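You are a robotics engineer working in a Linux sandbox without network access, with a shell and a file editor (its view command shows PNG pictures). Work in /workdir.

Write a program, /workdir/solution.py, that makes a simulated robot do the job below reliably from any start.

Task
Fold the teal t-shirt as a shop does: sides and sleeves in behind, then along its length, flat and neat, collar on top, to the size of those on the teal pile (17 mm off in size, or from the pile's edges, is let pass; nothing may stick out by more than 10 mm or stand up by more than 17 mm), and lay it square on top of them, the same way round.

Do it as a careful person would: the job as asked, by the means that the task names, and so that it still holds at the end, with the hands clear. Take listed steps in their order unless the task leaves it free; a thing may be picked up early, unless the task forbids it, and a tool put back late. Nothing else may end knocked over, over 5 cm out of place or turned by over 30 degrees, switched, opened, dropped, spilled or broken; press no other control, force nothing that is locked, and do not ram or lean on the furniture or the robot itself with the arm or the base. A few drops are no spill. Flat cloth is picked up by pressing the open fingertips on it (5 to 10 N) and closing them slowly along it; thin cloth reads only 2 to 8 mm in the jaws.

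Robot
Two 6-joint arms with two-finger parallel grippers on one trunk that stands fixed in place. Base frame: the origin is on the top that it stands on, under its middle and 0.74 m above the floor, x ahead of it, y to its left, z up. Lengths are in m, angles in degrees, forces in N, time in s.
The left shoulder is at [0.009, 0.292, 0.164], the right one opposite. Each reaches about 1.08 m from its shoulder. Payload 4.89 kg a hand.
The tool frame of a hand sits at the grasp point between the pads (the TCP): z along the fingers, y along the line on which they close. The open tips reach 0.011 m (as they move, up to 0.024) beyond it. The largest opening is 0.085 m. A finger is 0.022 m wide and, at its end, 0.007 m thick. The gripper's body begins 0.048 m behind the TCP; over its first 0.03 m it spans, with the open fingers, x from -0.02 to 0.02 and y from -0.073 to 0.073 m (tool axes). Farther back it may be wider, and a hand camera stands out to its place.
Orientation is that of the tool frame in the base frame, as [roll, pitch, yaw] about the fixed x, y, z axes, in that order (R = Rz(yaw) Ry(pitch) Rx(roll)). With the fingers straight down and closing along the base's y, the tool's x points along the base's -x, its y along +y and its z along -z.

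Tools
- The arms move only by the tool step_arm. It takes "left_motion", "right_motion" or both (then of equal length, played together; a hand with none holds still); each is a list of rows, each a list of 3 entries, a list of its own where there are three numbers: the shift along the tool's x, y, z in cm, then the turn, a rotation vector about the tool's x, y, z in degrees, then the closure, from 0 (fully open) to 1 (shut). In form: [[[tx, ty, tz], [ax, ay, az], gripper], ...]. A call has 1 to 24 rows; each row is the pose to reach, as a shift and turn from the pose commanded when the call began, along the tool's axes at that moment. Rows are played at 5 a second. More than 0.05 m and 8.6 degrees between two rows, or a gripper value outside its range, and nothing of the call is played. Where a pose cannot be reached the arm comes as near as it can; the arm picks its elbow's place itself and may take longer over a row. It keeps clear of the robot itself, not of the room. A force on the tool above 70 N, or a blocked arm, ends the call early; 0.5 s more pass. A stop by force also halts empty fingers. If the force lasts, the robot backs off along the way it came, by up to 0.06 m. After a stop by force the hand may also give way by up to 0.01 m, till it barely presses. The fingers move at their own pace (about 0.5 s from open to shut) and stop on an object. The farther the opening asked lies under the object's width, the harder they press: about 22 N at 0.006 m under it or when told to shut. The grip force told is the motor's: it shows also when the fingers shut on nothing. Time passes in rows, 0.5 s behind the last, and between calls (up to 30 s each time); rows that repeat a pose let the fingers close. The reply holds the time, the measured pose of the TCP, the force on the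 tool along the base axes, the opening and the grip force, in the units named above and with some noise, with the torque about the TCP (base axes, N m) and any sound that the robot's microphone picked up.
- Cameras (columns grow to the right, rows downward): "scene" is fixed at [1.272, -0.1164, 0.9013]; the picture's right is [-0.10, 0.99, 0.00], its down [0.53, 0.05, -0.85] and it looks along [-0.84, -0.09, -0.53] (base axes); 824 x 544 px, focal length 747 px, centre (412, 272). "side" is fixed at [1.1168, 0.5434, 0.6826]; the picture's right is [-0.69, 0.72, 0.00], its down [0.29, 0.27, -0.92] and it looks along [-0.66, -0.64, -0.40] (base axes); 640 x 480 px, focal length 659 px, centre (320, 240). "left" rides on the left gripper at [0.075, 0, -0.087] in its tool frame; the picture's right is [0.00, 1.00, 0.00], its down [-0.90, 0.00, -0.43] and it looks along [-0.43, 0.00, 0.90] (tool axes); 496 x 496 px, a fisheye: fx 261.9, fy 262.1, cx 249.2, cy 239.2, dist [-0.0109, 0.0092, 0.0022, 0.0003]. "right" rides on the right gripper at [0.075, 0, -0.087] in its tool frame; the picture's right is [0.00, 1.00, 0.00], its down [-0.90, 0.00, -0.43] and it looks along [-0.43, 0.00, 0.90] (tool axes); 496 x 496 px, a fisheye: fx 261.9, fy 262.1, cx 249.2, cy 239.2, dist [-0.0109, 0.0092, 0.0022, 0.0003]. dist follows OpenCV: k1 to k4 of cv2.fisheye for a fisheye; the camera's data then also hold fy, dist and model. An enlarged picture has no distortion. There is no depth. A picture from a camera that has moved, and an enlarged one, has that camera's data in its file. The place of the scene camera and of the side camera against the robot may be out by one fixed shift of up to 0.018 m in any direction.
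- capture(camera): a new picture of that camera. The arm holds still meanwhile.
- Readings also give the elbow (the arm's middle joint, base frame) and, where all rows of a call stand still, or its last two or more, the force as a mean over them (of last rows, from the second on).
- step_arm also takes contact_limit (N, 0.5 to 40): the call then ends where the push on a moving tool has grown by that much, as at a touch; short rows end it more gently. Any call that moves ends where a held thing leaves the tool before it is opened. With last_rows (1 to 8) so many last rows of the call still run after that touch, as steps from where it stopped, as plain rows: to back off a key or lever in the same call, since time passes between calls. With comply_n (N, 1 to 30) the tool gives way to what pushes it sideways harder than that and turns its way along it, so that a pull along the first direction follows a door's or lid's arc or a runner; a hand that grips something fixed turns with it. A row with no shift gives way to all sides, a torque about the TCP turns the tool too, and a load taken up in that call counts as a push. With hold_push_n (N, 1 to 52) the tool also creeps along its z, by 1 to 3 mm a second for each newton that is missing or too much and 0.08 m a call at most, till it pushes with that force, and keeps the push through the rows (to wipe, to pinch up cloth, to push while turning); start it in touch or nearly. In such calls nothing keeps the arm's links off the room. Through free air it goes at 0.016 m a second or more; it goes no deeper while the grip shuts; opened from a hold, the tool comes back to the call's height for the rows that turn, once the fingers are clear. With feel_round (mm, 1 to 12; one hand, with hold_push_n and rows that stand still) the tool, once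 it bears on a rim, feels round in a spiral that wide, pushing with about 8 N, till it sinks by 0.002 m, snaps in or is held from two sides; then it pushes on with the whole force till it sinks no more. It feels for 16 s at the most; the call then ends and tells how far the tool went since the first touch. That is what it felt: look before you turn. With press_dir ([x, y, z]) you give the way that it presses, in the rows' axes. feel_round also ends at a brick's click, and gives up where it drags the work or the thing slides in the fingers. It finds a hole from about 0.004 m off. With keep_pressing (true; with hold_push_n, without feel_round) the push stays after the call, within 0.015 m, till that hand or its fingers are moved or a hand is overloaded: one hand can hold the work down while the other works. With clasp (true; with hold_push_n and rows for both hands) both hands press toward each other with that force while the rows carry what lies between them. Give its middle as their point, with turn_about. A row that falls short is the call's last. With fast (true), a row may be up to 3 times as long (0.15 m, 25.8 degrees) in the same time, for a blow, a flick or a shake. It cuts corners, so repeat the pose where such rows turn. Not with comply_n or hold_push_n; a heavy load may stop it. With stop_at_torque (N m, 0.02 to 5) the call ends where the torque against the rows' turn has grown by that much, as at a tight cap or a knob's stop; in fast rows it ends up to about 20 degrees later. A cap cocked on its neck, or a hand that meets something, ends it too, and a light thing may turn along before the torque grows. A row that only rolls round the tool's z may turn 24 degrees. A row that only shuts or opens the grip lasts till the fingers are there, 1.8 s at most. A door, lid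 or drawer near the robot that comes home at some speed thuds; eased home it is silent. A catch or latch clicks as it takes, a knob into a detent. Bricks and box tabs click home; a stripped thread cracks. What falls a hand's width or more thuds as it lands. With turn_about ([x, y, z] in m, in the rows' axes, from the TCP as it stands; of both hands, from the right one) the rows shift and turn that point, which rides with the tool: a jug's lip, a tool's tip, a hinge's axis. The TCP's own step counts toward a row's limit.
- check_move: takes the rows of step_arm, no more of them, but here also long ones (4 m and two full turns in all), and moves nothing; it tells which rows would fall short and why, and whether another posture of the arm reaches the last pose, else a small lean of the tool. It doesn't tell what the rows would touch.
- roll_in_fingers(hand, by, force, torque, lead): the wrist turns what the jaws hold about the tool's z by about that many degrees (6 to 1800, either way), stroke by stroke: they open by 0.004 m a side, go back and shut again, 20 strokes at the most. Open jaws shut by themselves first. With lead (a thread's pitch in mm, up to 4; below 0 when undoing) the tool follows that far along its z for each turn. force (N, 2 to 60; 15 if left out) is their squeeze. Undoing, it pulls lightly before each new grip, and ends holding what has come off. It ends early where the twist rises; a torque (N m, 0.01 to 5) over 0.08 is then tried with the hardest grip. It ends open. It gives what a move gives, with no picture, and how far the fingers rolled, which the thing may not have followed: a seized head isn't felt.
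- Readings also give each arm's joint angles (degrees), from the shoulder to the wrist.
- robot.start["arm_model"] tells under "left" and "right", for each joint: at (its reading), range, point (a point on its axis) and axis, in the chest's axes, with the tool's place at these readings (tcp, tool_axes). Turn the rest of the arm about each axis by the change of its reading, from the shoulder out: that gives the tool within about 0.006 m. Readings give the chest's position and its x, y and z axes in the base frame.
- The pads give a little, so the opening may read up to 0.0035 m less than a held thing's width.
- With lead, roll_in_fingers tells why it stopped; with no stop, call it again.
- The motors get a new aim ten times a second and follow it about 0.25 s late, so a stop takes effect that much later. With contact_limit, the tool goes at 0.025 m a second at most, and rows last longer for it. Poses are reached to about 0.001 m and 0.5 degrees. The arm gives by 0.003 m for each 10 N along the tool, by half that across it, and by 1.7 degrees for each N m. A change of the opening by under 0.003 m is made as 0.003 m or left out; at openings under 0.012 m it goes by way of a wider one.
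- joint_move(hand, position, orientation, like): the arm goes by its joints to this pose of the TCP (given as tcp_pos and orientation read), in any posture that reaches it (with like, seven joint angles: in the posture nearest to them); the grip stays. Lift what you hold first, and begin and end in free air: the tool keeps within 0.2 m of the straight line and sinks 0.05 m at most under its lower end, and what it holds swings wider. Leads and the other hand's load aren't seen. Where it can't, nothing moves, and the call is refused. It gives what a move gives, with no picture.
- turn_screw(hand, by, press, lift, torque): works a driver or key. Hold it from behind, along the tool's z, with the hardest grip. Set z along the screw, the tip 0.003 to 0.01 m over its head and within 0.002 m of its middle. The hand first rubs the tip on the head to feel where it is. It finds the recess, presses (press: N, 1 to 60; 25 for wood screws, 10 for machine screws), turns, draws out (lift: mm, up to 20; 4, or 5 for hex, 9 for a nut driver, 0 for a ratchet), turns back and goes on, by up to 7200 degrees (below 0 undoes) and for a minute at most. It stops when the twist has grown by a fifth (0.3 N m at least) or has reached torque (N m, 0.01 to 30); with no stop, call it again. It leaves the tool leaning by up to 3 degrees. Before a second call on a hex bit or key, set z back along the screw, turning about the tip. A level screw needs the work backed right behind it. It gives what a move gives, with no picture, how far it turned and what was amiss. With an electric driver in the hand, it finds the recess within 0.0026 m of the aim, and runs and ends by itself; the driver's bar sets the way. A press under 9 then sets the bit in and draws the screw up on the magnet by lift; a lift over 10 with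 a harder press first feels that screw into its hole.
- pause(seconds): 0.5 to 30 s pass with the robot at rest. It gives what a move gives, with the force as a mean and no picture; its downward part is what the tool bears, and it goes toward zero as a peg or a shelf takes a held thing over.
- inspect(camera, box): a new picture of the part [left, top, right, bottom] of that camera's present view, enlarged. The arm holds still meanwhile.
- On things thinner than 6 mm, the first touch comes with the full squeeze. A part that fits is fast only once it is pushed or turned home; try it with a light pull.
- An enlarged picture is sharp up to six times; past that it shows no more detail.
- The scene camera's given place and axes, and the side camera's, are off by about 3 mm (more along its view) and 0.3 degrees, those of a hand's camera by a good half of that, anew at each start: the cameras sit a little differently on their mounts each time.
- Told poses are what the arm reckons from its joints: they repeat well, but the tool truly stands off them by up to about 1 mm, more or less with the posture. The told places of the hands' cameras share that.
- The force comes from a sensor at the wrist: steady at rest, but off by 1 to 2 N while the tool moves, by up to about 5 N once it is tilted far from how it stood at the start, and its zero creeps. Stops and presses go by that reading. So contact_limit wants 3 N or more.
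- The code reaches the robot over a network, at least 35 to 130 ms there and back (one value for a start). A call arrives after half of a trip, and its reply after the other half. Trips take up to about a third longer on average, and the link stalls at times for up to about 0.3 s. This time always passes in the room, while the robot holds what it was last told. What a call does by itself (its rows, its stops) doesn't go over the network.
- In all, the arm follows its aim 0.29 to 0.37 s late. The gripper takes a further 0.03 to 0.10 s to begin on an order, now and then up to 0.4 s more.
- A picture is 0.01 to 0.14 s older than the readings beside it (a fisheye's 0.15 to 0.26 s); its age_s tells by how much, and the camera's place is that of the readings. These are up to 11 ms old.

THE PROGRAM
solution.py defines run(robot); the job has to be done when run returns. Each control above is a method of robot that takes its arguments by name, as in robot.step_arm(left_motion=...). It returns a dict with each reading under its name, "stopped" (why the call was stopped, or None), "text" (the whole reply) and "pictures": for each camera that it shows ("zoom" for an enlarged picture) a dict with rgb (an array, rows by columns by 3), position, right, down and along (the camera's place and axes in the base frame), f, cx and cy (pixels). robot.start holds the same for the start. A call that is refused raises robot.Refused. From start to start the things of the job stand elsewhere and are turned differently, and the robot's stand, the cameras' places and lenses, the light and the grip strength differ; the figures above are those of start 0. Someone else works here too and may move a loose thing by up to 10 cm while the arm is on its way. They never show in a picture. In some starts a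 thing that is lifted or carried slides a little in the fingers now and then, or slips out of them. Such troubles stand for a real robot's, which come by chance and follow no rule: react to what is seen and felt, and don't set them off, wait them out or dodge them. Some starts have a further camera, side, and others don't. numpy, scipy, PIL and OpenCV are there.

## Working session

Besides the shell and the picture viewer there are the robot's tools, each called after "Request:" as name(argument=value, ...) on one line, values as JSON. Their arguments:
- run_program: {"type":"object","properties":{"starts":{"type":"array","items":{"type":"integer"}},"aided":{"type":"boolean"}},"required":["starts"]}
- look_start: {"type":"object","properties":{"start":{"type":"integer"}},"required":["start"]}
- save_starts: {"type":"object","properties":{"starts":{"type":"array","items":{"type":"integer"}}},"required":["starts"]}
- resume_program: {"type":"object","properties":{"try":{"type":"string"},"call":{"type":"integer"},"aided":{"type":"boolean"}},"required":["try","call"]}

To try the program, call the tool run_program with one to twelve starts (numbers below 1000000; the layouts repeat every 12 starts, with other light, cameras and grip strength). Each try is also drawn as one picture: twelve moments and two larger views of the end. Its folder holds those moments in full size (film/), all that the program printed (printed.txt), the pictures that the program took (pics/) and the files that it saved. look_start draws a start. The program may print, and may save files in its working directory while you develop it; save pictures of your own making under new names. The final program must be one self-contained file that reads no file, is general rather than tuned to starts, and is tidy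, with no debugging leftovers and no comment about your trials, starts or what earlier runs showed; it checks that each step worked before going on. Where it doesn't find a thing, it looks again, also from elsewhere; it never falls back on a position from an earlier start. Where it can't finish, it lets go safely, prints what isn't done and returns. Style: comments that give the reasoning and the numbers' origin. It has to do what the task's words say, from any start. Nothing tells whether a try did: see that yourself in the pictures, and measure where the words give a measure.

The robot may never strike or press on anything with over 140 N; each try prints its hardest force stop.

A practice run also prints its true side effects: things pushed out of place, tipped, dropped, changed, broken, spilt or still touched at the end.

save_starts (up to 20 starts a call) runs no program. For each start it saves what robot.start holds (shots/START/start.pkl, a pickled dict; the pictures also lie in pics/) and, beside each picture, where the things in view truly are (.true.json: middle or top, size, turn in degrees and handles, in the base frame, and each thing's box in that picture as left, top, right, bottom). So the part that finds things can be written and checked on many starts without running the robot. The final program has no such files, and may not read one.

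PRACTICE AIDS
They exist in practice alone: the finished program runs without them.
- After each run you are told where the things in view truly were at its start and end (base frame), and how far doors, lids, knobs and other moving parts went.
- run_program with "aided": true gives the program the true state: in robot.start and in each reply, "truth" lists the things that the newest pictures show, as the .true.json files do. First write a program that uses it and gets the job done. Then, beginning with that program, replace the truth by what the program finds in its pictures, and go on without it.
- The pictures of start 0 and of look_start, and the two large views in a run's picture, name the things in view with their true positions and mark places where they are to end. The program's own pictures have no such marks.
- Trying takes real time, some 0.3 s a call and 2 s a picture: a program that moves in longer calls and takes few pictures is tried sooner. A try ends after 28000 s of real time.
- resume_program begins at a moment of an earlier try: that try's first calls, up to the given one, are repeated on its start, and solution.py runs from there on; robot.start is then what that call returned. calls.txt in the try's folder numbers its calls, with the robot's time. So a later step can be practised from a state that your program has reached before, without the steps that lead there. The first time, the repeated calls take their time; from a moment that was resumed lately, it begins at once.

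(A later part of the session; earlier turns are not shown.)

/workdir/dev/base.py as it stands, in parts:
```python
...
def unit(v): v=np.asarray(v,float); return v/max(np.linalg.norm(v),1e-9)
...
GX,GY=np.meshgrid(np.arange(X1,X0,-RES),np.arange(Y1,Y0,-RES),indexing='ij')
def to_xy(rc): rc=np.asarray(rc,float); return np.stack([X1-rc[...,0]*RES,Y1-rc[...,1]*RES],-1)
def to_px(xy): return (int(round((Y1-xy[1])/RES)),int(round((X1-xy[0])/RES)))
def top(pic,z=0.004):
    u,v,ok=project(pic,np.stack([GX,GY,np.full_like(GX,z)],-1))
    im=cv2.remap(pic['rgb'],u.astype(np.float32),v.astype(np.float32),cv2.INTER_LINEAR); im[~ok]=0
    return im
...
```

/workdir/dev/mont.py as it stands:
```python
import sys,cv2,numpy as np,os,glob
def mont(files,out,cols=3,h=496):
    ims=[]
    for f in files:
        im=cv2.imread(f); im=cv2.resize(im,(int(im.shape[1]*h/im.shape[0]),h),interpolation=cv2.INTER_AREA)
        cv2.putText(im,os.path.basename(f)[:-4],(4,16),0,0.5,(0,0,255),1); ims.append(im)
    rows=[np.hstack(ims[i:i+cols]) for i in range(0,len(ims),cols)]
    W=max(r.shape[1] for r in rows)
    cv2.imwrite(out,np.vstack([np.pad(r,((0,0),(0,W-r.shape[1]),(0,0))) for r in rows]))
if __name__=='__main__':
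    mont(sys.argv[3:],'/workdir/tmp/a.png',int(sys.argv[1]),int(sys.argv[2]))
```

```bash
cd /workdir; cat > dev/vs.py <<'EOF'
import cv2,numpy as np,glob,sys,re
tag=sys.argv[1]; fx=float(sys.argv[2]) if len(sys.argv)>2 else 1; pat=sys.argv[3] if len(sys.argv)>3 else 'v*.png'
rows=[]
for d in sorted(glob.glob(f'/workdir/runs/{tag}*'),key=lambda d:int(re.findall(r'\d+',d)[-1])):
    fs=sorted(glob.glob(d+'/'+pat))
    if not fs: continue
    ims=[]
    for f in fs:
        im=cv2.resize(cv2.imread(f),None,fx=fx,fy=fx,interpolation=cv2.INTER_AREA); cv2.putText(im,d.split('start')[-1]+' '+f.split('/')[-1][:-4],(3,12),0,0.45,(0,0,255),1); ims.append(im)
    rows.append(np.hstack(ims))
W=max(r.shape[1] for r in rows)
cv2.imwrite('/workdir/tmp/a.png',np.vstack([np.pad(r,((0,0),(0,W-r.shape[1]),(0,0))) for r in rows]))
EOF
python3 dev/vs.py 006; for d in runs/006*; do echo $d; cat $d/log.txt | grep -E "^(TRUTH (hung|end)|TEXT)|stopped" | cut -c1-200; grep stretch $d/log.txt | tail -3 | cut -c1-120; done
```

```text
runs/006_start0
TRUTH hung [[[0.299, 0.192, 0.48], [0.322, 0.008, 0.47], [0.313, -0.043, 0.144], [0.295, 0.209, 0.148]], [0.289, 0.075, 0.083], 0.508, 0.12]
TEXT clock: 60.3 | left_tcp_pos: [0.1729, 0.1378, 0.4688] | left_orientation: [-163.0, -16.9, 87.4] | left_contact_force: [-0.9, -5.2, 0.1] | left_moment: [-0.13, -0.03, 0.02] | left_gripper_width: 0.
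step 3 real 11.6 clock 62.1 stopped in row 2 (left hand): the arm was blocked (arm near the other arm); the commanded pose is now the measured one err 0.491 ('l', [0.1729, 0.138, 0.469], [-1.0, -0.6, 
TEXT clock: 62.1 | left_tcp_pos: [0.1729, 0.138, 0.469] | left_orientation: [-162.9, -17.0, 87.4] | left_contact_force: [-1.0, -0.6, -0.3] | left_moment: [0.09, -0.07, -0.06] | left_gripper_width: 0.0
TRUTH end [[[0.127, -0.065, 0.048], [0.165, -0.14, 0.025], [0.165, -0.131, 0.001], [0.144, 0.183, 0.003]], [0.157, 0.02, 0.002], 0.079, 0.22]
stretch 0.17 [0.0, 0.0, 0.0] [[0.299, 0.185, 0.48], [0.322, 0.014, 0.47], [0.294, -0.05, 0.145], [0.301, 0.203, 0.145]]
stretch 0.185 [-0.5, -8.3, -0.6] [[0.299, 0.191, 0.48], [0.322, 0.007, 0.47], [0.306, -0.048, 0.144], [0.292, 0.2, 0.147
runs/006_start1
TRUTH hung [[[0.299, 0.241, 0.477], [0.261, -0.009, 0.365], [0.338, -0.078, 0.284], [0.328, 0.128, 0.203]], [0.297, -0.028, 0.241], 0.503, 0.16]
TEXT clock: 65.1 | left_tcp_pos: [0.1563, 0.1732, 0.462] | left_orientation: [-158.9, -26.9, 84.8] | left_contact_force: [-1.7, -3.7, 1.2] | left_moment: [-0.12, -0.22, -0.05] | left_gripper_width: 0.
step 3 real 7.4 clock 66.4 stopped in row 2 (left hand): the arm was blocked (arm near the other arm); the commanded pose is now the measured one err 0.500 ('l', [0.1557, 0.1737, 0.4622], [-0.2, -0.4,
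TEXT clock: 66.4 | left_tcp_pos: [0.1557, 0.1737, 0.4622] | left_orientation: [-158.9, -26.9, 84.8] | left_contact_force: [-0.2, -0.4, 1.0] | left_moment: [0.04, -0.03, 0.02] | left_gripper_width: 0.0
TEXT clock: 67.3 | left_tcp_pos: [0.1728, 0.1679, 0.4607] | left_orientation: [-164.3, -26.9, 93.6] | left_contact_force: [-1.9, -0.1, 0.7] | left_moment: [0.03, -0.23, -0.07] | left_gripper_width: 0.
TRUTH end [[[0.065, 0.284, 0.002], [0.061, 0.056, 0.002], [0.204, -0.089, 0.005], [0.201, 0.162, 0.01]], [0.167, -0.066, 0.002], 0.063, 0.41]
stretch 0.245 [0.8, -1.1, -0.1] [[0.298, 0.227, 0.477], [0.264, -0.014, 0.357], [0.333, -0.067, 0.284], [0.329, 0.118, 0
stretch 0.26 [0.1, -4.0, 1.2] [[0.299, 0.234, 0.477], [0.265, -0.011, 0.36], [0.336, -0.072, 0.285], [0.327, 0.121, 0.19
stretch 0.275 [-0.1, -7.4, 0.3] [[0.299, 0.241, 0.477], [0.26, -0.009, 0.365], [0.338, -0.079, 0.285], [0.329, 0.128, 0.
runs/006_start11
TRUTH hung [[[0.3, 0.199, 0.491], [0.344, -0.01, 0.468], [0.319, -0.006, 0.135], [0.287, 0.226, 0.154]], [0.346, 0.047, 0.104], 0.51, 0.11]
TEXT clock: 58.7 | left_tcp_pos: [0.1727, 0.1368, 0.4683] | left_orientation: [-163.2, -16.8, 87.7] | left_contact_force: [0.1, -6.8, -0.1] | left_moment: [-0.21, 0.08, 0.09] | left_gripper_width: 0.0
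step 3 real 11.1 clock 60.4 stopped in row 2 (left hand): the arm was blocked (arm near the other arm); the commanded pose is now the measured one err 0.492 ('l', [0.173, 0.1369, 0.4684], [1.1, -0.4, 
TEXT clock: 60.4 | left_tcp_pos: [0.173, 0.1369, 0.4684] | left_orientation: [-162.9, -16.8, 87.7] | left_contact_force: [1.1, -0.4, 0.2] | left_moment: [0.04, 0.12, 0.02] | left_gripper_width: 0.0404
TRUTH end [[[0.166, -0.101, 0.057], [0.256, -0.137, 0.026], [0.186, -0.126, 0.001], [0.124, 0.154, 0.014]], [0.171, 0.026, 0.002], 0.087, 0.28]
stretch 0.17 [0.0, 0.0, 0.0] [[0.301, 0.189, 0.492], [0.345, -0.002, 0.469], [0.306, -0.011, 0.136], [0.304, 0.223, 0.14
stretch 0.185 [0.0, -9.0, -0.6] [[0.3, 0.199, 0.491], [0.344, -0.01, 0.468], [0.309, -0.014, 0.135], [0.286, 0.222, 0.15
runs/006_start12
TRUTH hung [[[0.3, 0.199, 0.482], [0.323, -0.035, 0.455], [0.309, -0.03, 0.13], [0.308, 0.215, 0.149]], [0.329, 0.056, 0.088], 0.507, 0.12]
TEXT clock: 62.7 | left_tcp_pos: [0.1694, 0.1433, 0.4668] | left_orientation: [-162.6, -19.2, 87.0] | left_contact_force: [-0.7, -3.6, -0.6] | left_moment: [0.0, -0.05, 0.04] | left_gripper_width: 0.0
TEXT clock: 64.3 | left_tcp_pos: [0.1696, 0.1442, 0.4668] | left_orientation: [-162.6, -19.5, 87.0] | left_contact_force: [-0.2, -0.5, -0.3] | left_moment: [0.13, -0.03, -0.01] | left_gripper_width: 0
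TEXT clock: 66.0 | left_tcp_pos: [0.1683, 0.141, 0.4685] | left_orientation: [-162.6, -20.0, 87.5] | left_contact_force: [-0.2, 0.1, -0.3] | left_moment: [0.07, -0.03, 0.02] | left_gripper_width: 0.04
TRUTH end [[[0.168, 0.128, 0.051], [0.211, -0.04, 0.035], [0.183, -0.106, 0.001], [0.158, 0.199, 0.01]], [0.161, 0.047, 0.002], 0.079, 0.24]
stretch 0.17 [0.0, 0.0, 0.0] [[0.3, 0.185, 0.482], [0.32, -0.022, 0.455], [0.291, -0.005, 0.128], [0.315, 0.213, 0.147]]
stretch 0.185 [0.7, -3.1, -0.4] [[0.299, 0.192, 0.483], [0.321, -0.029, 0.456], [0.3, -0.009, 0.128], [0.306, 0.22, 0.15
stretch 0.2 [-0.6, -6.5, 0.5] [[0.3, 0.199, 0.482], [0.322, -0.035, 0.455], [0.308, -0.026, 0.129], [0.3, 0.209, 0.149]]
runs/006_start2
TRUTH hung [[[0.3, 0.198, 0.49], [0.308, 0.009, 0.474], [0.272, -0.022, 0.137], [0.29, 0.242, 0.17]], [0.315, 0.07, 0.091], 0.51, 0.13]
TEXT clock: 57.4 | left_tcp_pos: [0.1733, 0.1383, 0.4684] | left_orientation: [-163.2, -17.1, 87.7] | left_contact_force: [0.8, -0.6, 0.1] | left_moment: [-0.41, 0.08, 0.12] | left_gripper_width: 0.00
step 3 real 9.9 clock 58.6 stopped in row 2 (left hand): the arm was blocked (arm near the other arm); the commanded pose is now the measured one err 0.491 ('l', [0.1732, 0.1382, 0.4684], [0.9, 1.5, 0
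TEXT clock: 58.6 | left_tcp_pos: [0.1732, 0.1382, 0.4684] | left_orientation: [-163.4, -17.5, 87.3] | left_contact_force: [0.9, 1.5, 0.5] | left_moment: [-0.26, 0.09, 0.08] | left_gripper_width: 0.040
TRUTH end [[[0.113, 0.12, 0.037], [0.213, 0.003, 0.026], [0.154, -0.131, 0.001], [0.131, 0.208, 0.007]], [0.158, 0.073, 0.001], 0.076, 0.28]
stretch 0.17 [0.0, 0.0, 0.0] [[0.301, 0.19, 0.489], [0.308, 0.016, 0.474], [0.297, -0.014, 0.136], [0.288, 0.218, 0.168]
stretch 0.185 [-0.1, -6.2, -0.9] [[0.3, 0.198, 0.49], [0.308, 0.009, 0.474], [0.266, -0.021, 0.137], [0.286, 0.239, 0.16
runs/006_start8
TRUTH hung [[[0.299, 0.188, 0.481], [0.301, 0.01, 0.481], [0.267, -0.05, 0.134], [0.289, 0.209, 0.159]], [0.302, 0.069, 0.074], 0.503, 0.12]
TEXT clock: 59.9 | left_tcp_pos: [0.1724, 0.1393, 0.4685] | left_orientation: [-163.3, -17.1, 87.5] | left_contact_force: [0.0, -4.2, 0.8] | left_moment: [-0.05, -0.01, -0.03] | left_gripper_width: 0.
step 3 real 8.4 clock 61.0 stopped in row 2 (left hand): the arm was blocked (arm near the other arm); the commanded pose is now the measured one err 0.491 ('l', [0.1722, 0.14, 0.4686], [-0.1, 0.3, 0.
TEXT clock: 61.0 | left_tcp_pos: [0.1722, 0.14, 0.4686] | left_orientation: [-163.1, -17.5, 87.4] | left_contact_force: [-0.1, 0.3, 0.7] | left_moment: [-0.05, -0.02, -0.05] | left_gripper_width: 0.03
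TRUTH end [[[0.116, -0.098, 0.076], [0.163, -0.174, 0.007], [0.142, -0.151, 0.001], [0.129, 0.178, 0.011]], [0.149, 0.038, 0.001], 0.096, 0.23]
stretch 0.17 [0.0, 0.0, 0.0] [[0.299, 0.182, 0.481], [0.302, 0.017, 0.48], [0.257, -0.037, 0.133], [0.3, 0.209, 0.157]]
stretch 0.185 [-0.2, -7.0, 0.2] [[0.299, 0.188, 0.481], [0.301, 0.01, 0.481], [0.267, -0.047, 0.134], [0.28, 0.2, 0.159]
```

View /workdir/tmp/a.png

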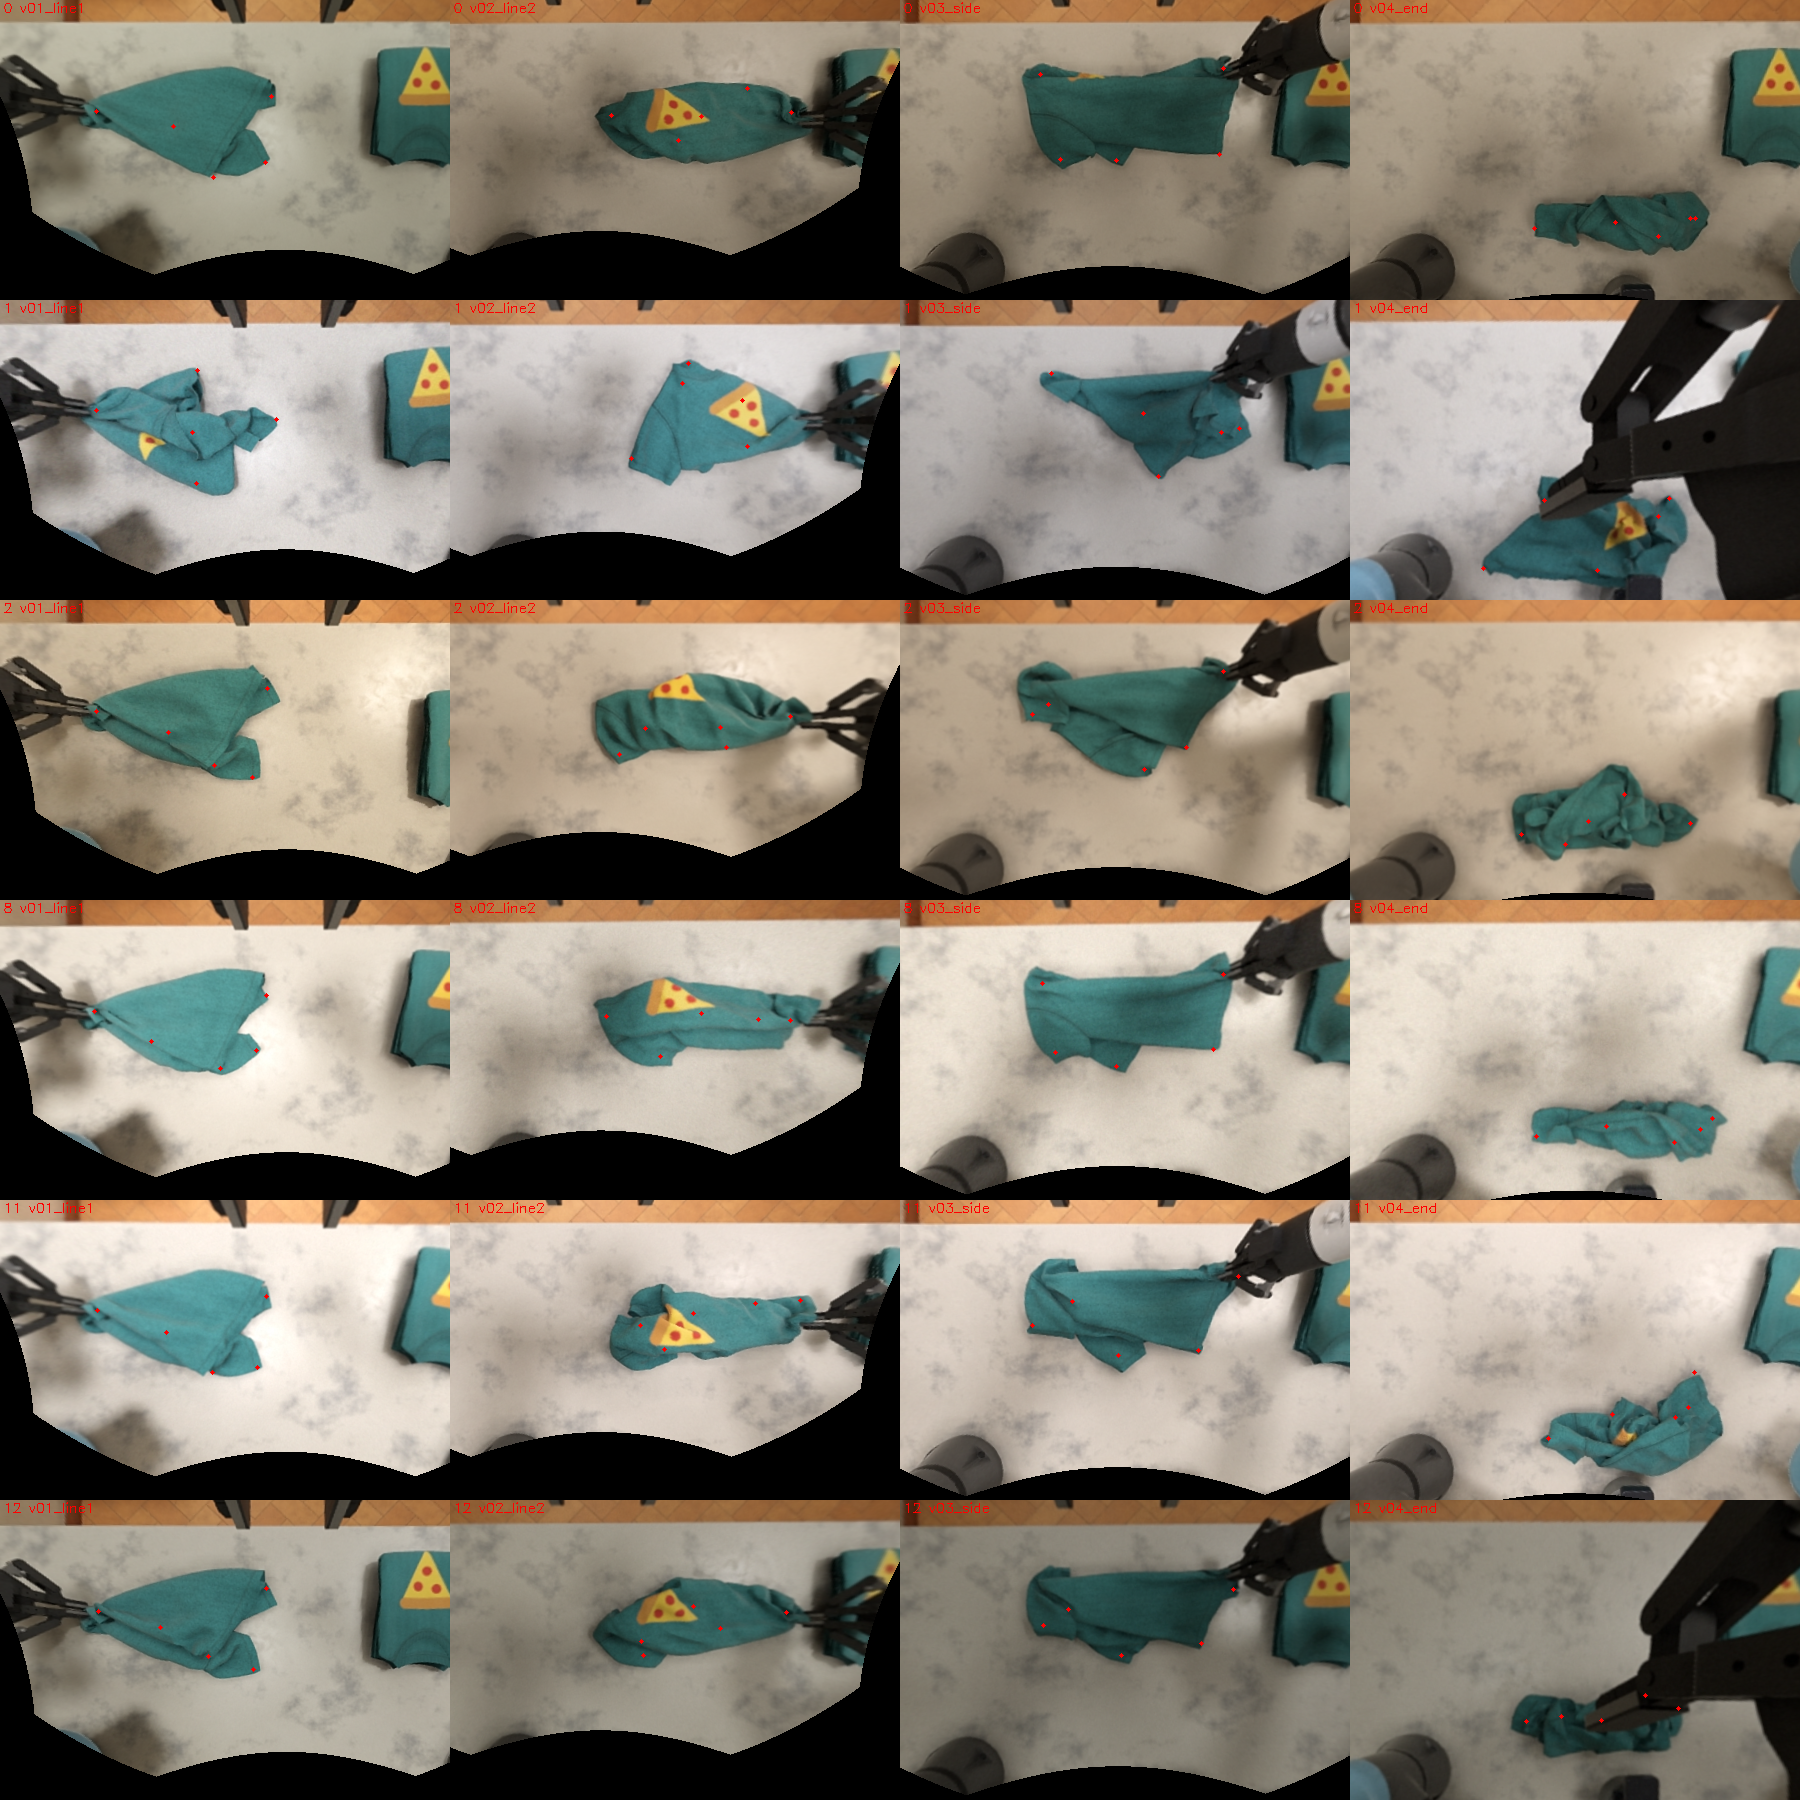

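```bash
cd /workdir; ls runs/006_start0/pics | grep png | tr '\n' ' '; grep TEXT runs/006_start0/log.txt | head -1; cat runs/006_start0/pics/*zoom.json | head -c 700; python3 dev/mont.py 2 700 $(ls runs/006_start0/pics/*zoom.png | head -2) $(ls runs/006_start0/pics/*scene.png | tail -1) $(ls runs/006_start0/pics/*side.png | tail -1)
```

```text
000_left.png 000_right.png 000_scene.png 000_side.png 008_right.png 017_left.png 018_left.png 019_zoom.png 026_left.png 027_left.png 028_zoom.png 036_scene.png 037_side.png 042_left.png 043_left.png 044_zoom.png TEXT clock: 60.3 | left_tcp_pos: [0.1729, 0.1378, 0.4688] | left_orientation: [-163.0, -16.9, 87.4] | left_contact_force: [-0.9, -5.2, 0.1] | left_moment: [-0.13, -0.03, 0.02] | left_gripper_width: 0.0025 | left_finger_force: 21.9 | left_joint angles: [43.1, -11.0, 0.0, 78.6, 43.9, 91.2, -46.7] | left_elbow: [-0.0039, 0.4702, 0.5811] | left hand out of reach, approached as far as the arm can: row 7 (row 7: the arm would meet the other arm; short by 0.007 m and 2.0 degrees) | right_tcp_pos: [0.1636, -0.0286, 0.4699] | right_orientation: [172.6, -4.6, -89.8] | right_contact_force: [0.4, 5.2, 0.0] | right_moment: [0.14, -0.03, -0.08] | right_gripper_width: 0.004 | right_finger_force: 21.9 | right_joint angles: [53.8, -7.4, 0.0, 76.9, 61.3, 86.7, -36.4] | right_elbow: [0.0221, -0.4601, 0.585] | left joints allow a turn about the tool's z of: [120.0, -220.0] | right joints allow a turn about the tool's z of: [210.0, -130.0] | chest position: [-0.0, 0.0001, 0.164] | chest axes: [[1.0, 0.0, 0.0], [0.0, 1.0, 0.0], [0.0, 0.0, 1.0]]
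{"position": [0.3429, 0.2499, 0.4106], "right": [-0.0004, 1.0, 0.0001], "down": [0.9005, 0.0004, 0.4348], "along": [0.4348, 0.0002, -0.9005], "f": 365.5, "cx": 473.1, "cy": 425.2, "age_s": 0.178}{"position": [0.3029, 0.1204, 0.4713], "right": [0.0014, 1.0, 0.0008], "down": [0.9008, -0.0016, 0.4341], "along": [0.4341, 0.0002, -0.9008], "f": 442.7, "cx": 295.6, "cy": 403.8, "age_s": 0.188}{"position": [0.2845, 0.0998, 0.5314], "right": [-0.0044, 1.0, 0.0013], "down": [0.9047, 0.0034, 0.426], "along": [0.426, 0.0031, -0.9047], "f": 505.9, "cx": 373.0, "cy": 674.2, "age_s": 0.157}
```

View /workdir/tmp/a.png

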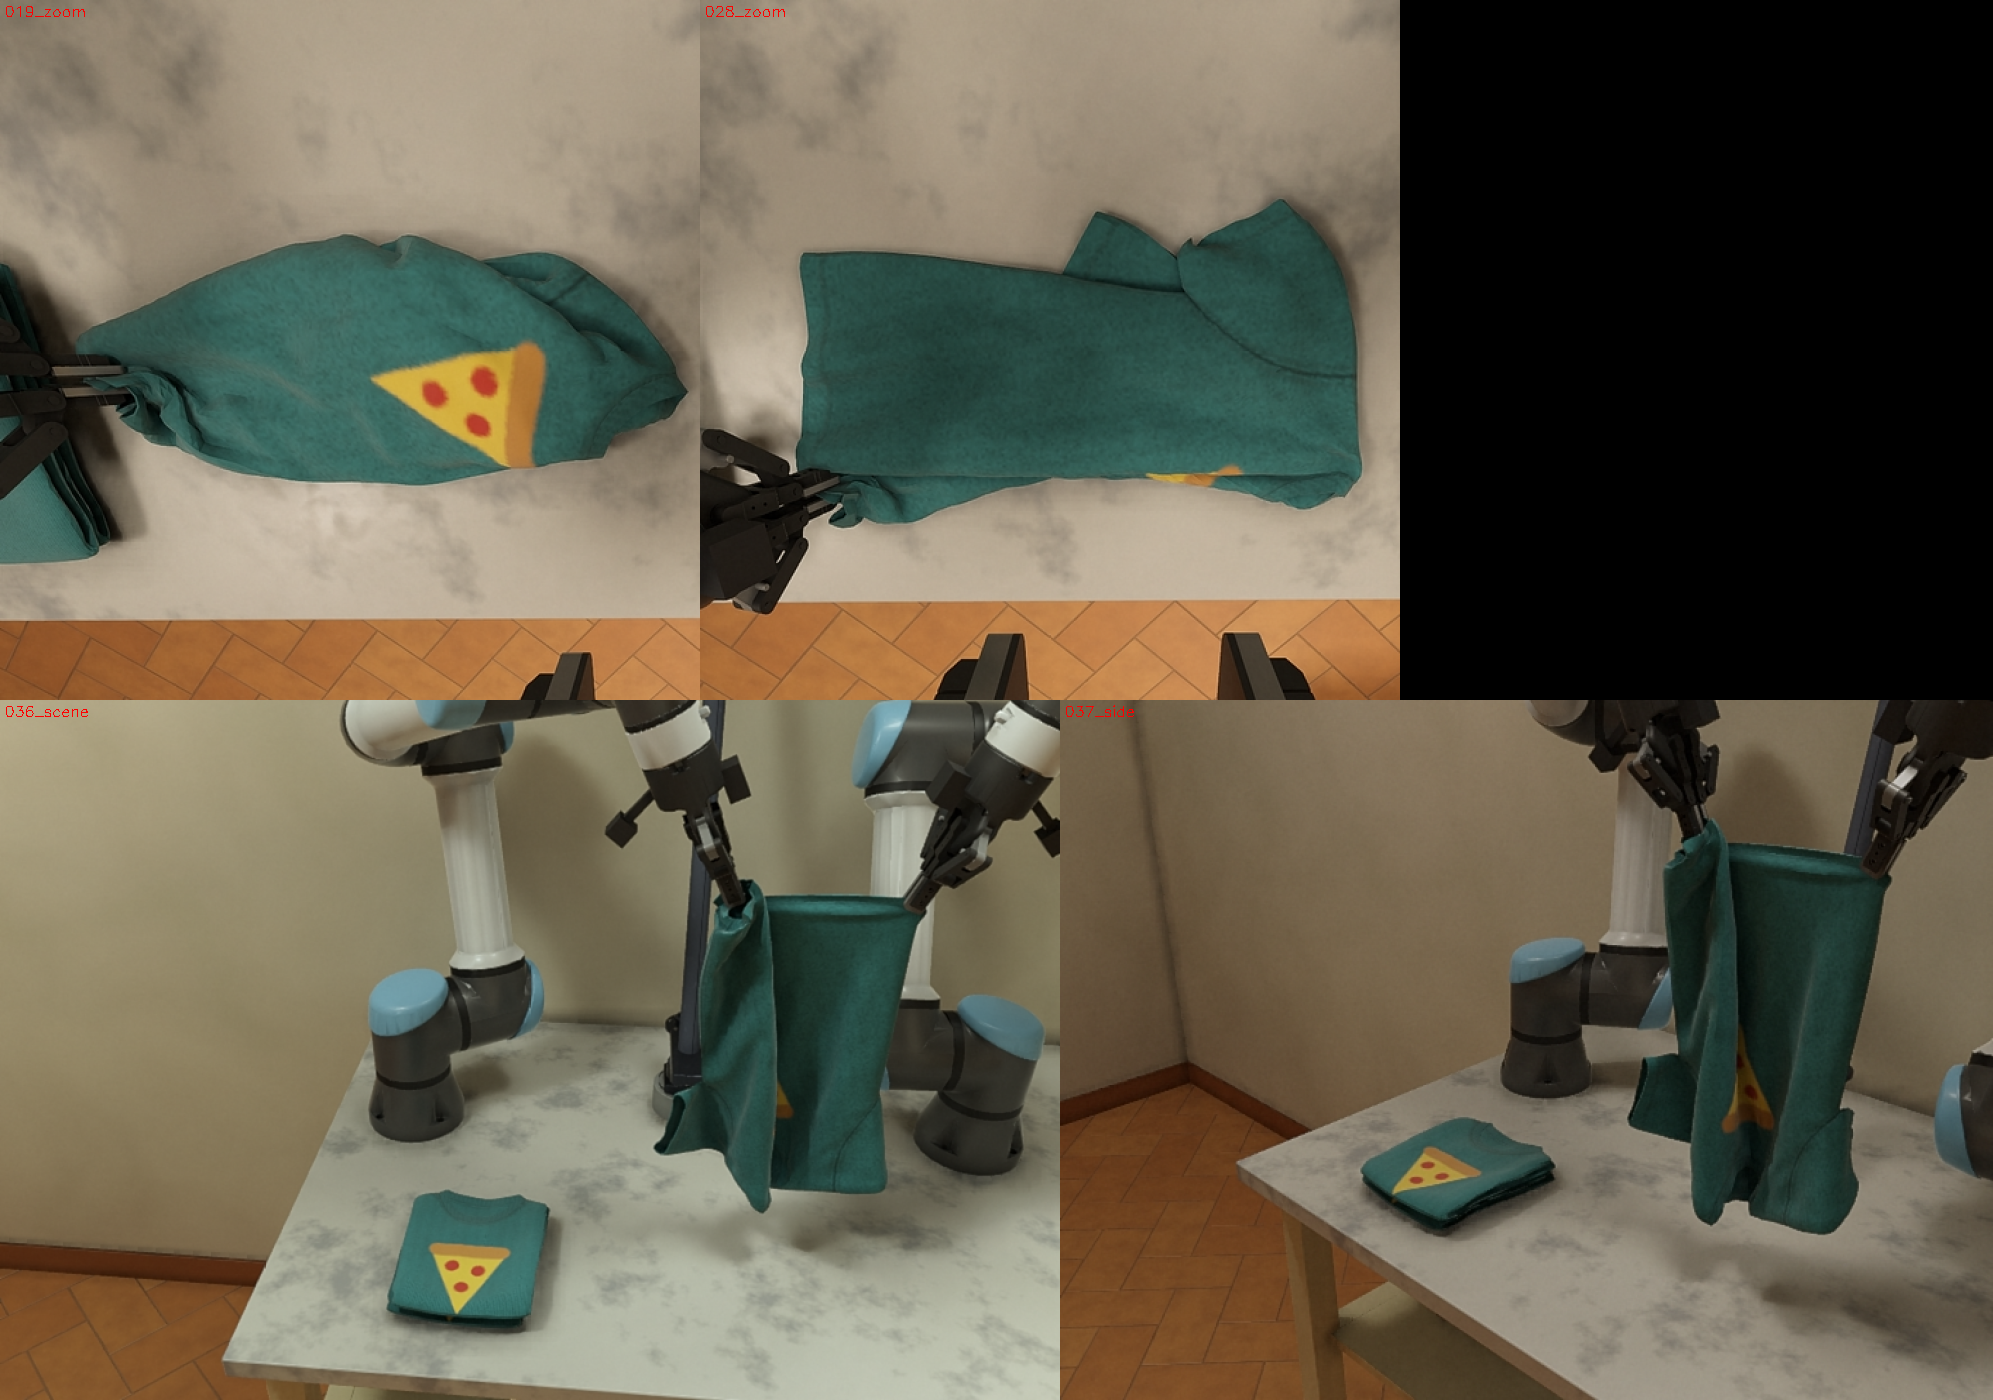

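```bash
cd /workdir; cat > dev/vis.py <<'EOF'
def cloth_mask(im,front=0.5):
    f=cv2.GaussianBlur(im.astype(np.float32),(0,0),0.7)+2
    r,g,bl=f[...,0],f[...,1],f[...,2]
    t=((g-r)/(g+r)>0.2)&(bl<1.25*g)&(g>18)
    warm=(r>2.0*bl)&(r>70)&(GX<front)
    return cv2.morphologyEx((t|warm).astype(np.uint8),cv2.MORPH_CLOSE,np.ones((3,3)))
def outline(im,near,front=0.5):
    m=cv2.morphologyEx(cloth_mask(im,front),cv2.MORPH_OPEN,np.ones((2,2)))
    cs=[c[:,0,::-1] for c in cv2.findContours(m,cv2.RETR_EXTERNAL,cv2.CHAIN_APPROX_NONE)[0] if cv2.contourArea(c)>1500]
    C=min((to_xy(c) for c in cs),key=lambda C:np.linalg.norm(C.mean(0)-near[:2]))
    C=sum(np.roll(C,k,0)*w for k,w in((-1,.25),(0,.5),(1,.25)))
    if np.sum(C[:,0]*np.roll(C[:,1],-1)-C[:,1]*np.roll(C[:,0],-1))<0: C=C[::-1]
    s=np.r_[0,np.cumsum(np.linalg.norm(np.diff(np.vstack([C,C[:1]]),axis=0),axis=1))]
    t=np.arange(0,s[-1],0.002)
    return np.stack([np.interp(t,s,np.r_[C[:,k],C[0,k]]) for k in(0,1)],1)
def cross(a,b): return a[...,0]*b[...,1]-a[...,1]*b[...,0]
def corners(C):
    """convex corners: place, inward bisector, angle, straight lengths and directions of the two edges"""
    n=len(C); a=np.roll(C,10,0)-C; b=np.roll(C,-10,0)-C
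    ang=np.degrees(np.arctan2(cross(b,a),(a*b).sum(1)))%360
    out=[]
    for i in range(n):
        if ang[i]>135 or ang[i]>ang[(i+np.arange(-8,9))%n].min(): continue
        L=[];D=[]
        for s in(1,-1):
            P=C[(i+s*np.arange(3,min(150,n//2)))%n]; best=10
            for k in range(10,len(P),3):
                d=unit(P[k]-P[0])
                if np.abs(cross(P[:k]-P[0],d)).max()>0.003+0.025*k*0.002: break
                best=k
            L.append(np.linalg.norm(P[best]-C[i])); D.append(unit(P[min(best,35)]-P[0]))
        out.append(dict(p=C[i],inward=unit(D[0]+D[1]),angle=np.degrees(np.arctan2(cross(D[0],D[1]),D[0]@D[1]))%360,tip=ang[i],L=L,D=D))
    return out
def hem_score(k):
    return min(k['L'][0],0.16)*min(k['L'][1],0.16)/0.16**2*np.exp(-((k['angle']-90)/25)**2-(max(0,k['tip']-100)/20)**2)
EOF
cat > dev/t1.py <<'EOF'
import sys,glob,json,os
exec(open('/workdir/dev/base.py').read()); exec(open('/workdir/dev/vis.py').read())
def load(f):
    p=json.load(open(f[:-4]+'.json')); p['rgb']=cv2.imread(f)[:,:,::-1].copy(); return p
if __name__=='__main__':
  ims=[]
  for f in sorted(glob.glob('/workdir/runs/006_*/pics/02[0-9]_left.png'))[::2]+[sorted(glob.glob(f'/workdir/runs/005_start{s}/pics/*left.png'))[-1] for s in(0,2,8,12)]:
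    im=top(load(f)); C=outline(im,np.array([0.35,0.12]),0.54); v=im[:,:,::-1].copy()
    for p in C: v[to_px(p)[::-1]]=255
    for k in corners(C):
        for L,D in zip(k['L'],k['D']): cv2.line(v,to_px(k['p']),to_px(k['p']+L*D),(0,255,255),1)
        cv2.putText(v,'%.2f'%hem_score(k),to_px(k['p']),0,0.4,(0,0,255),1)
    ims.append(v[100:350,200:550])
  while len(ims)%4: ims.append(ims[0]*0)
  cv2.imwrite('/workdir/tmp/a.png',cv2.resize(np.vstack([np.hstack(ims[i:i+4]) for i in range(0,len(ims),4)]),None,fx=1.3,fy=1.3))
EOF
python3 dev/t1.py
```

```text
(no output)
```

View /workdir/tmp/a.png

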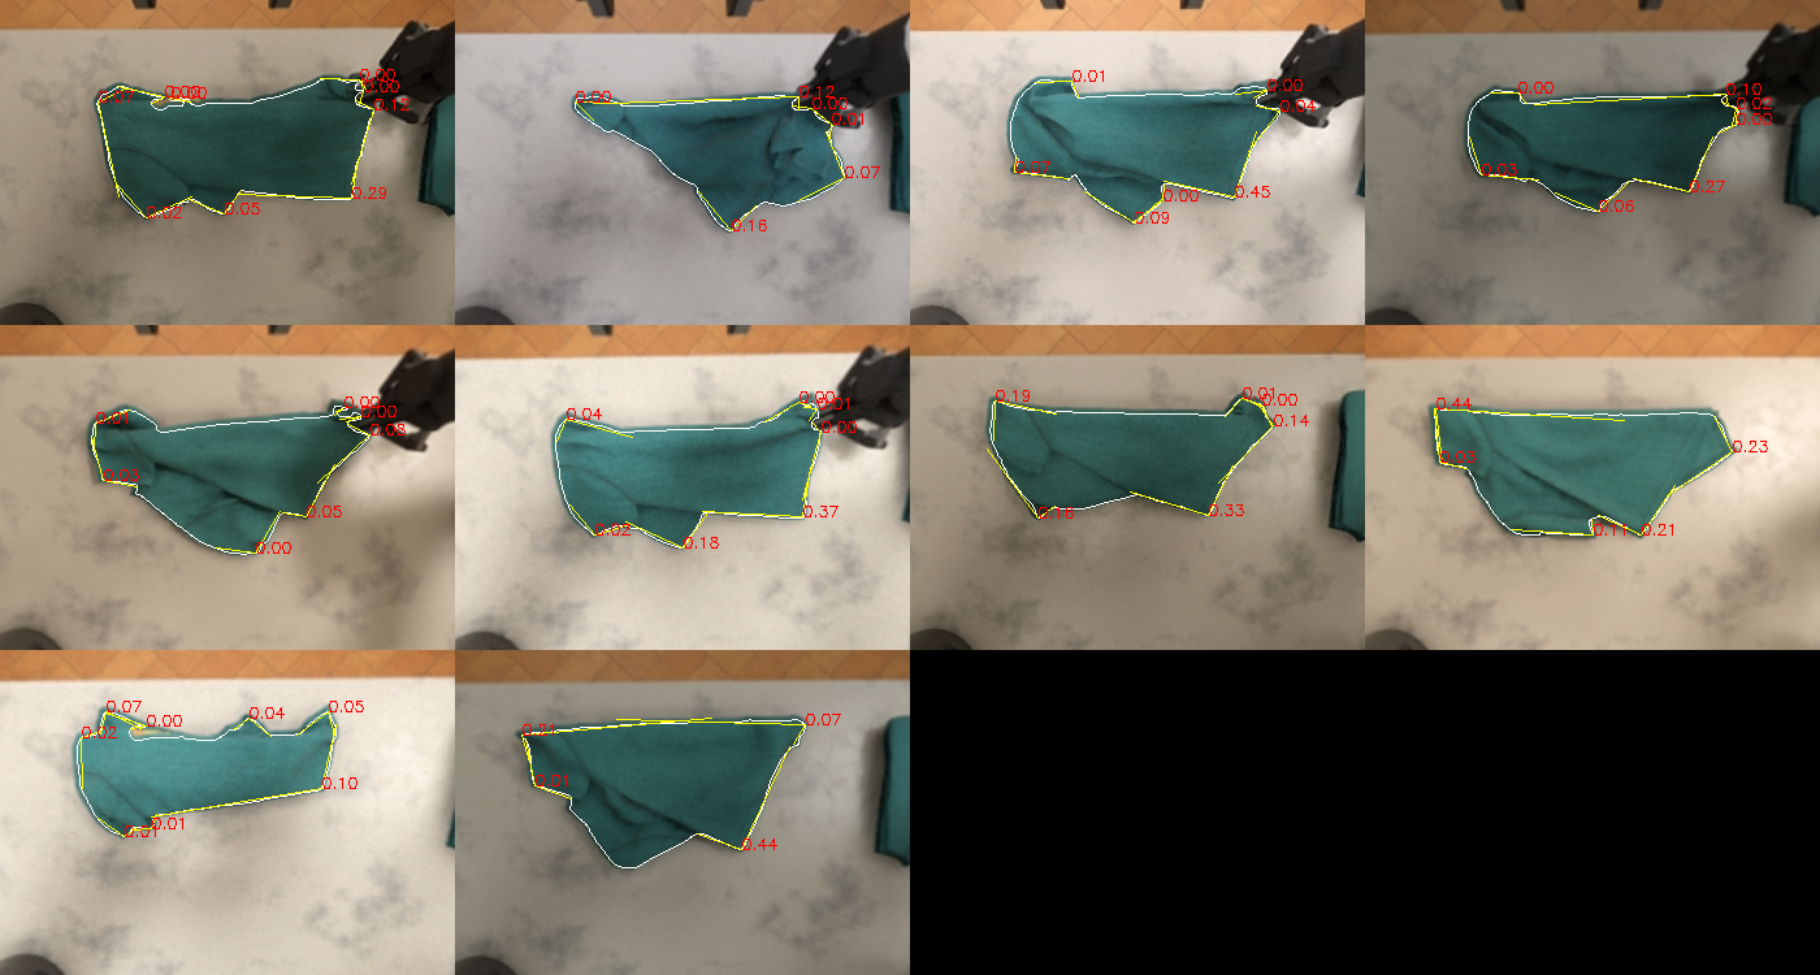

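Request:
save_starts(starts=[20,21,22,23,24,25,26,27,28,29,30,31,32,33,34,35,36,37,38,39])

```text
shots/20: start.pkl, pics/000_scene.true.json, pics/000_right.true.json, pics/000_left.true.json, pics/000_side.true.json
shots/21: start.pkl, pics/000_scene.true.json, pics/000_right.true.json, pics/000_left.true.json, pics/000_side.true.json
shots/22: start.pkl, pics/000_scene.true.json, pics/000_right.true.json, pics/000_left.true.json, pics/000_side.true.json
shots/23: start.pkl, pics/000_scene.true.json, pics/000_right.true.json, pics/000_left.true.json, pics/000_side.true.json
shots/24: start.pkl, pics/000_scene.true.json, pics/000_right.true.json, pics/000_left.true.json, pics/000_side.true.json
shots/25: start.pkl, pics/000_scene.true.json, pics/000_right.true.json, pics/000_left.true.json, pics/000_side.true.json
shots/26: start.pkl, pics/000_scene.true.json, pics/000_right.true.json, pics/000_left.true.json, pics/000_side.true.json
shots/27: start.pkl, pics/000_scene.true.json, pics/000_right.true.json, pics/000_left.true.json, pics/000_side.true.json
shots/28: start.pkl, pics/000_scene.true.json, pics/000_right.true.json, pics/000_left.true.json, pics/000_side.true.json
shots/29: start.pkl, pics/000_scene.true.json, pics/000_right.true.json, pics/000_left.true.json, pics/000_side.true.json
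shots/30: start.pkl, pics/000_scene.true.json, pics/000_right.true.json, pics/000_left.true.json, pics/000_side.true.json
shots/31: start.pkl, pics/000_scene.true.json, pics/000_right.true.json, pics/000_left.true.json, pics/000_side.true.json
shots/32: start.pkl, pics/000_scene.true.json, pics/000_right.true.json, pics/000_left.true.json, pics/000_side.true.json
shots/33: start.pkl, pics/000_scene.true.json, pics/000_right.true.json, pics/000_left.true.json, pics/000_side.true.json
shots/34: start.pkl, pics/000_scene.true.json, pics/000_right.true.json, pics/000_left.true.json, pics/000_side.true.json
shots/35: start.pkl, pics/000_scene.true.json, pics/000_right.true.json, pics/000_left.true.json, pics/000_side.true.json
shots/36: start.pkl, pics/000_scene.true.json, pics/000_right.true.json, pics/000_left.true.json, pics/000_side.true.json
shots/37: start.pkl, pics/000_scene.true.json, pics/000_right.true.json, pics/000_left.true.json, pics/000_side.true.json
shots/38: start.pkl, pics/000_scene.true.json, pics/000_right.true.json, pics/000_left.true.json, pics/000_side.true.json
shots/39: start.pkl, pics/000_scene.true.json, pics/000_right.true.json, pics/000_left.true.json, pics/000_side.true.json
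```

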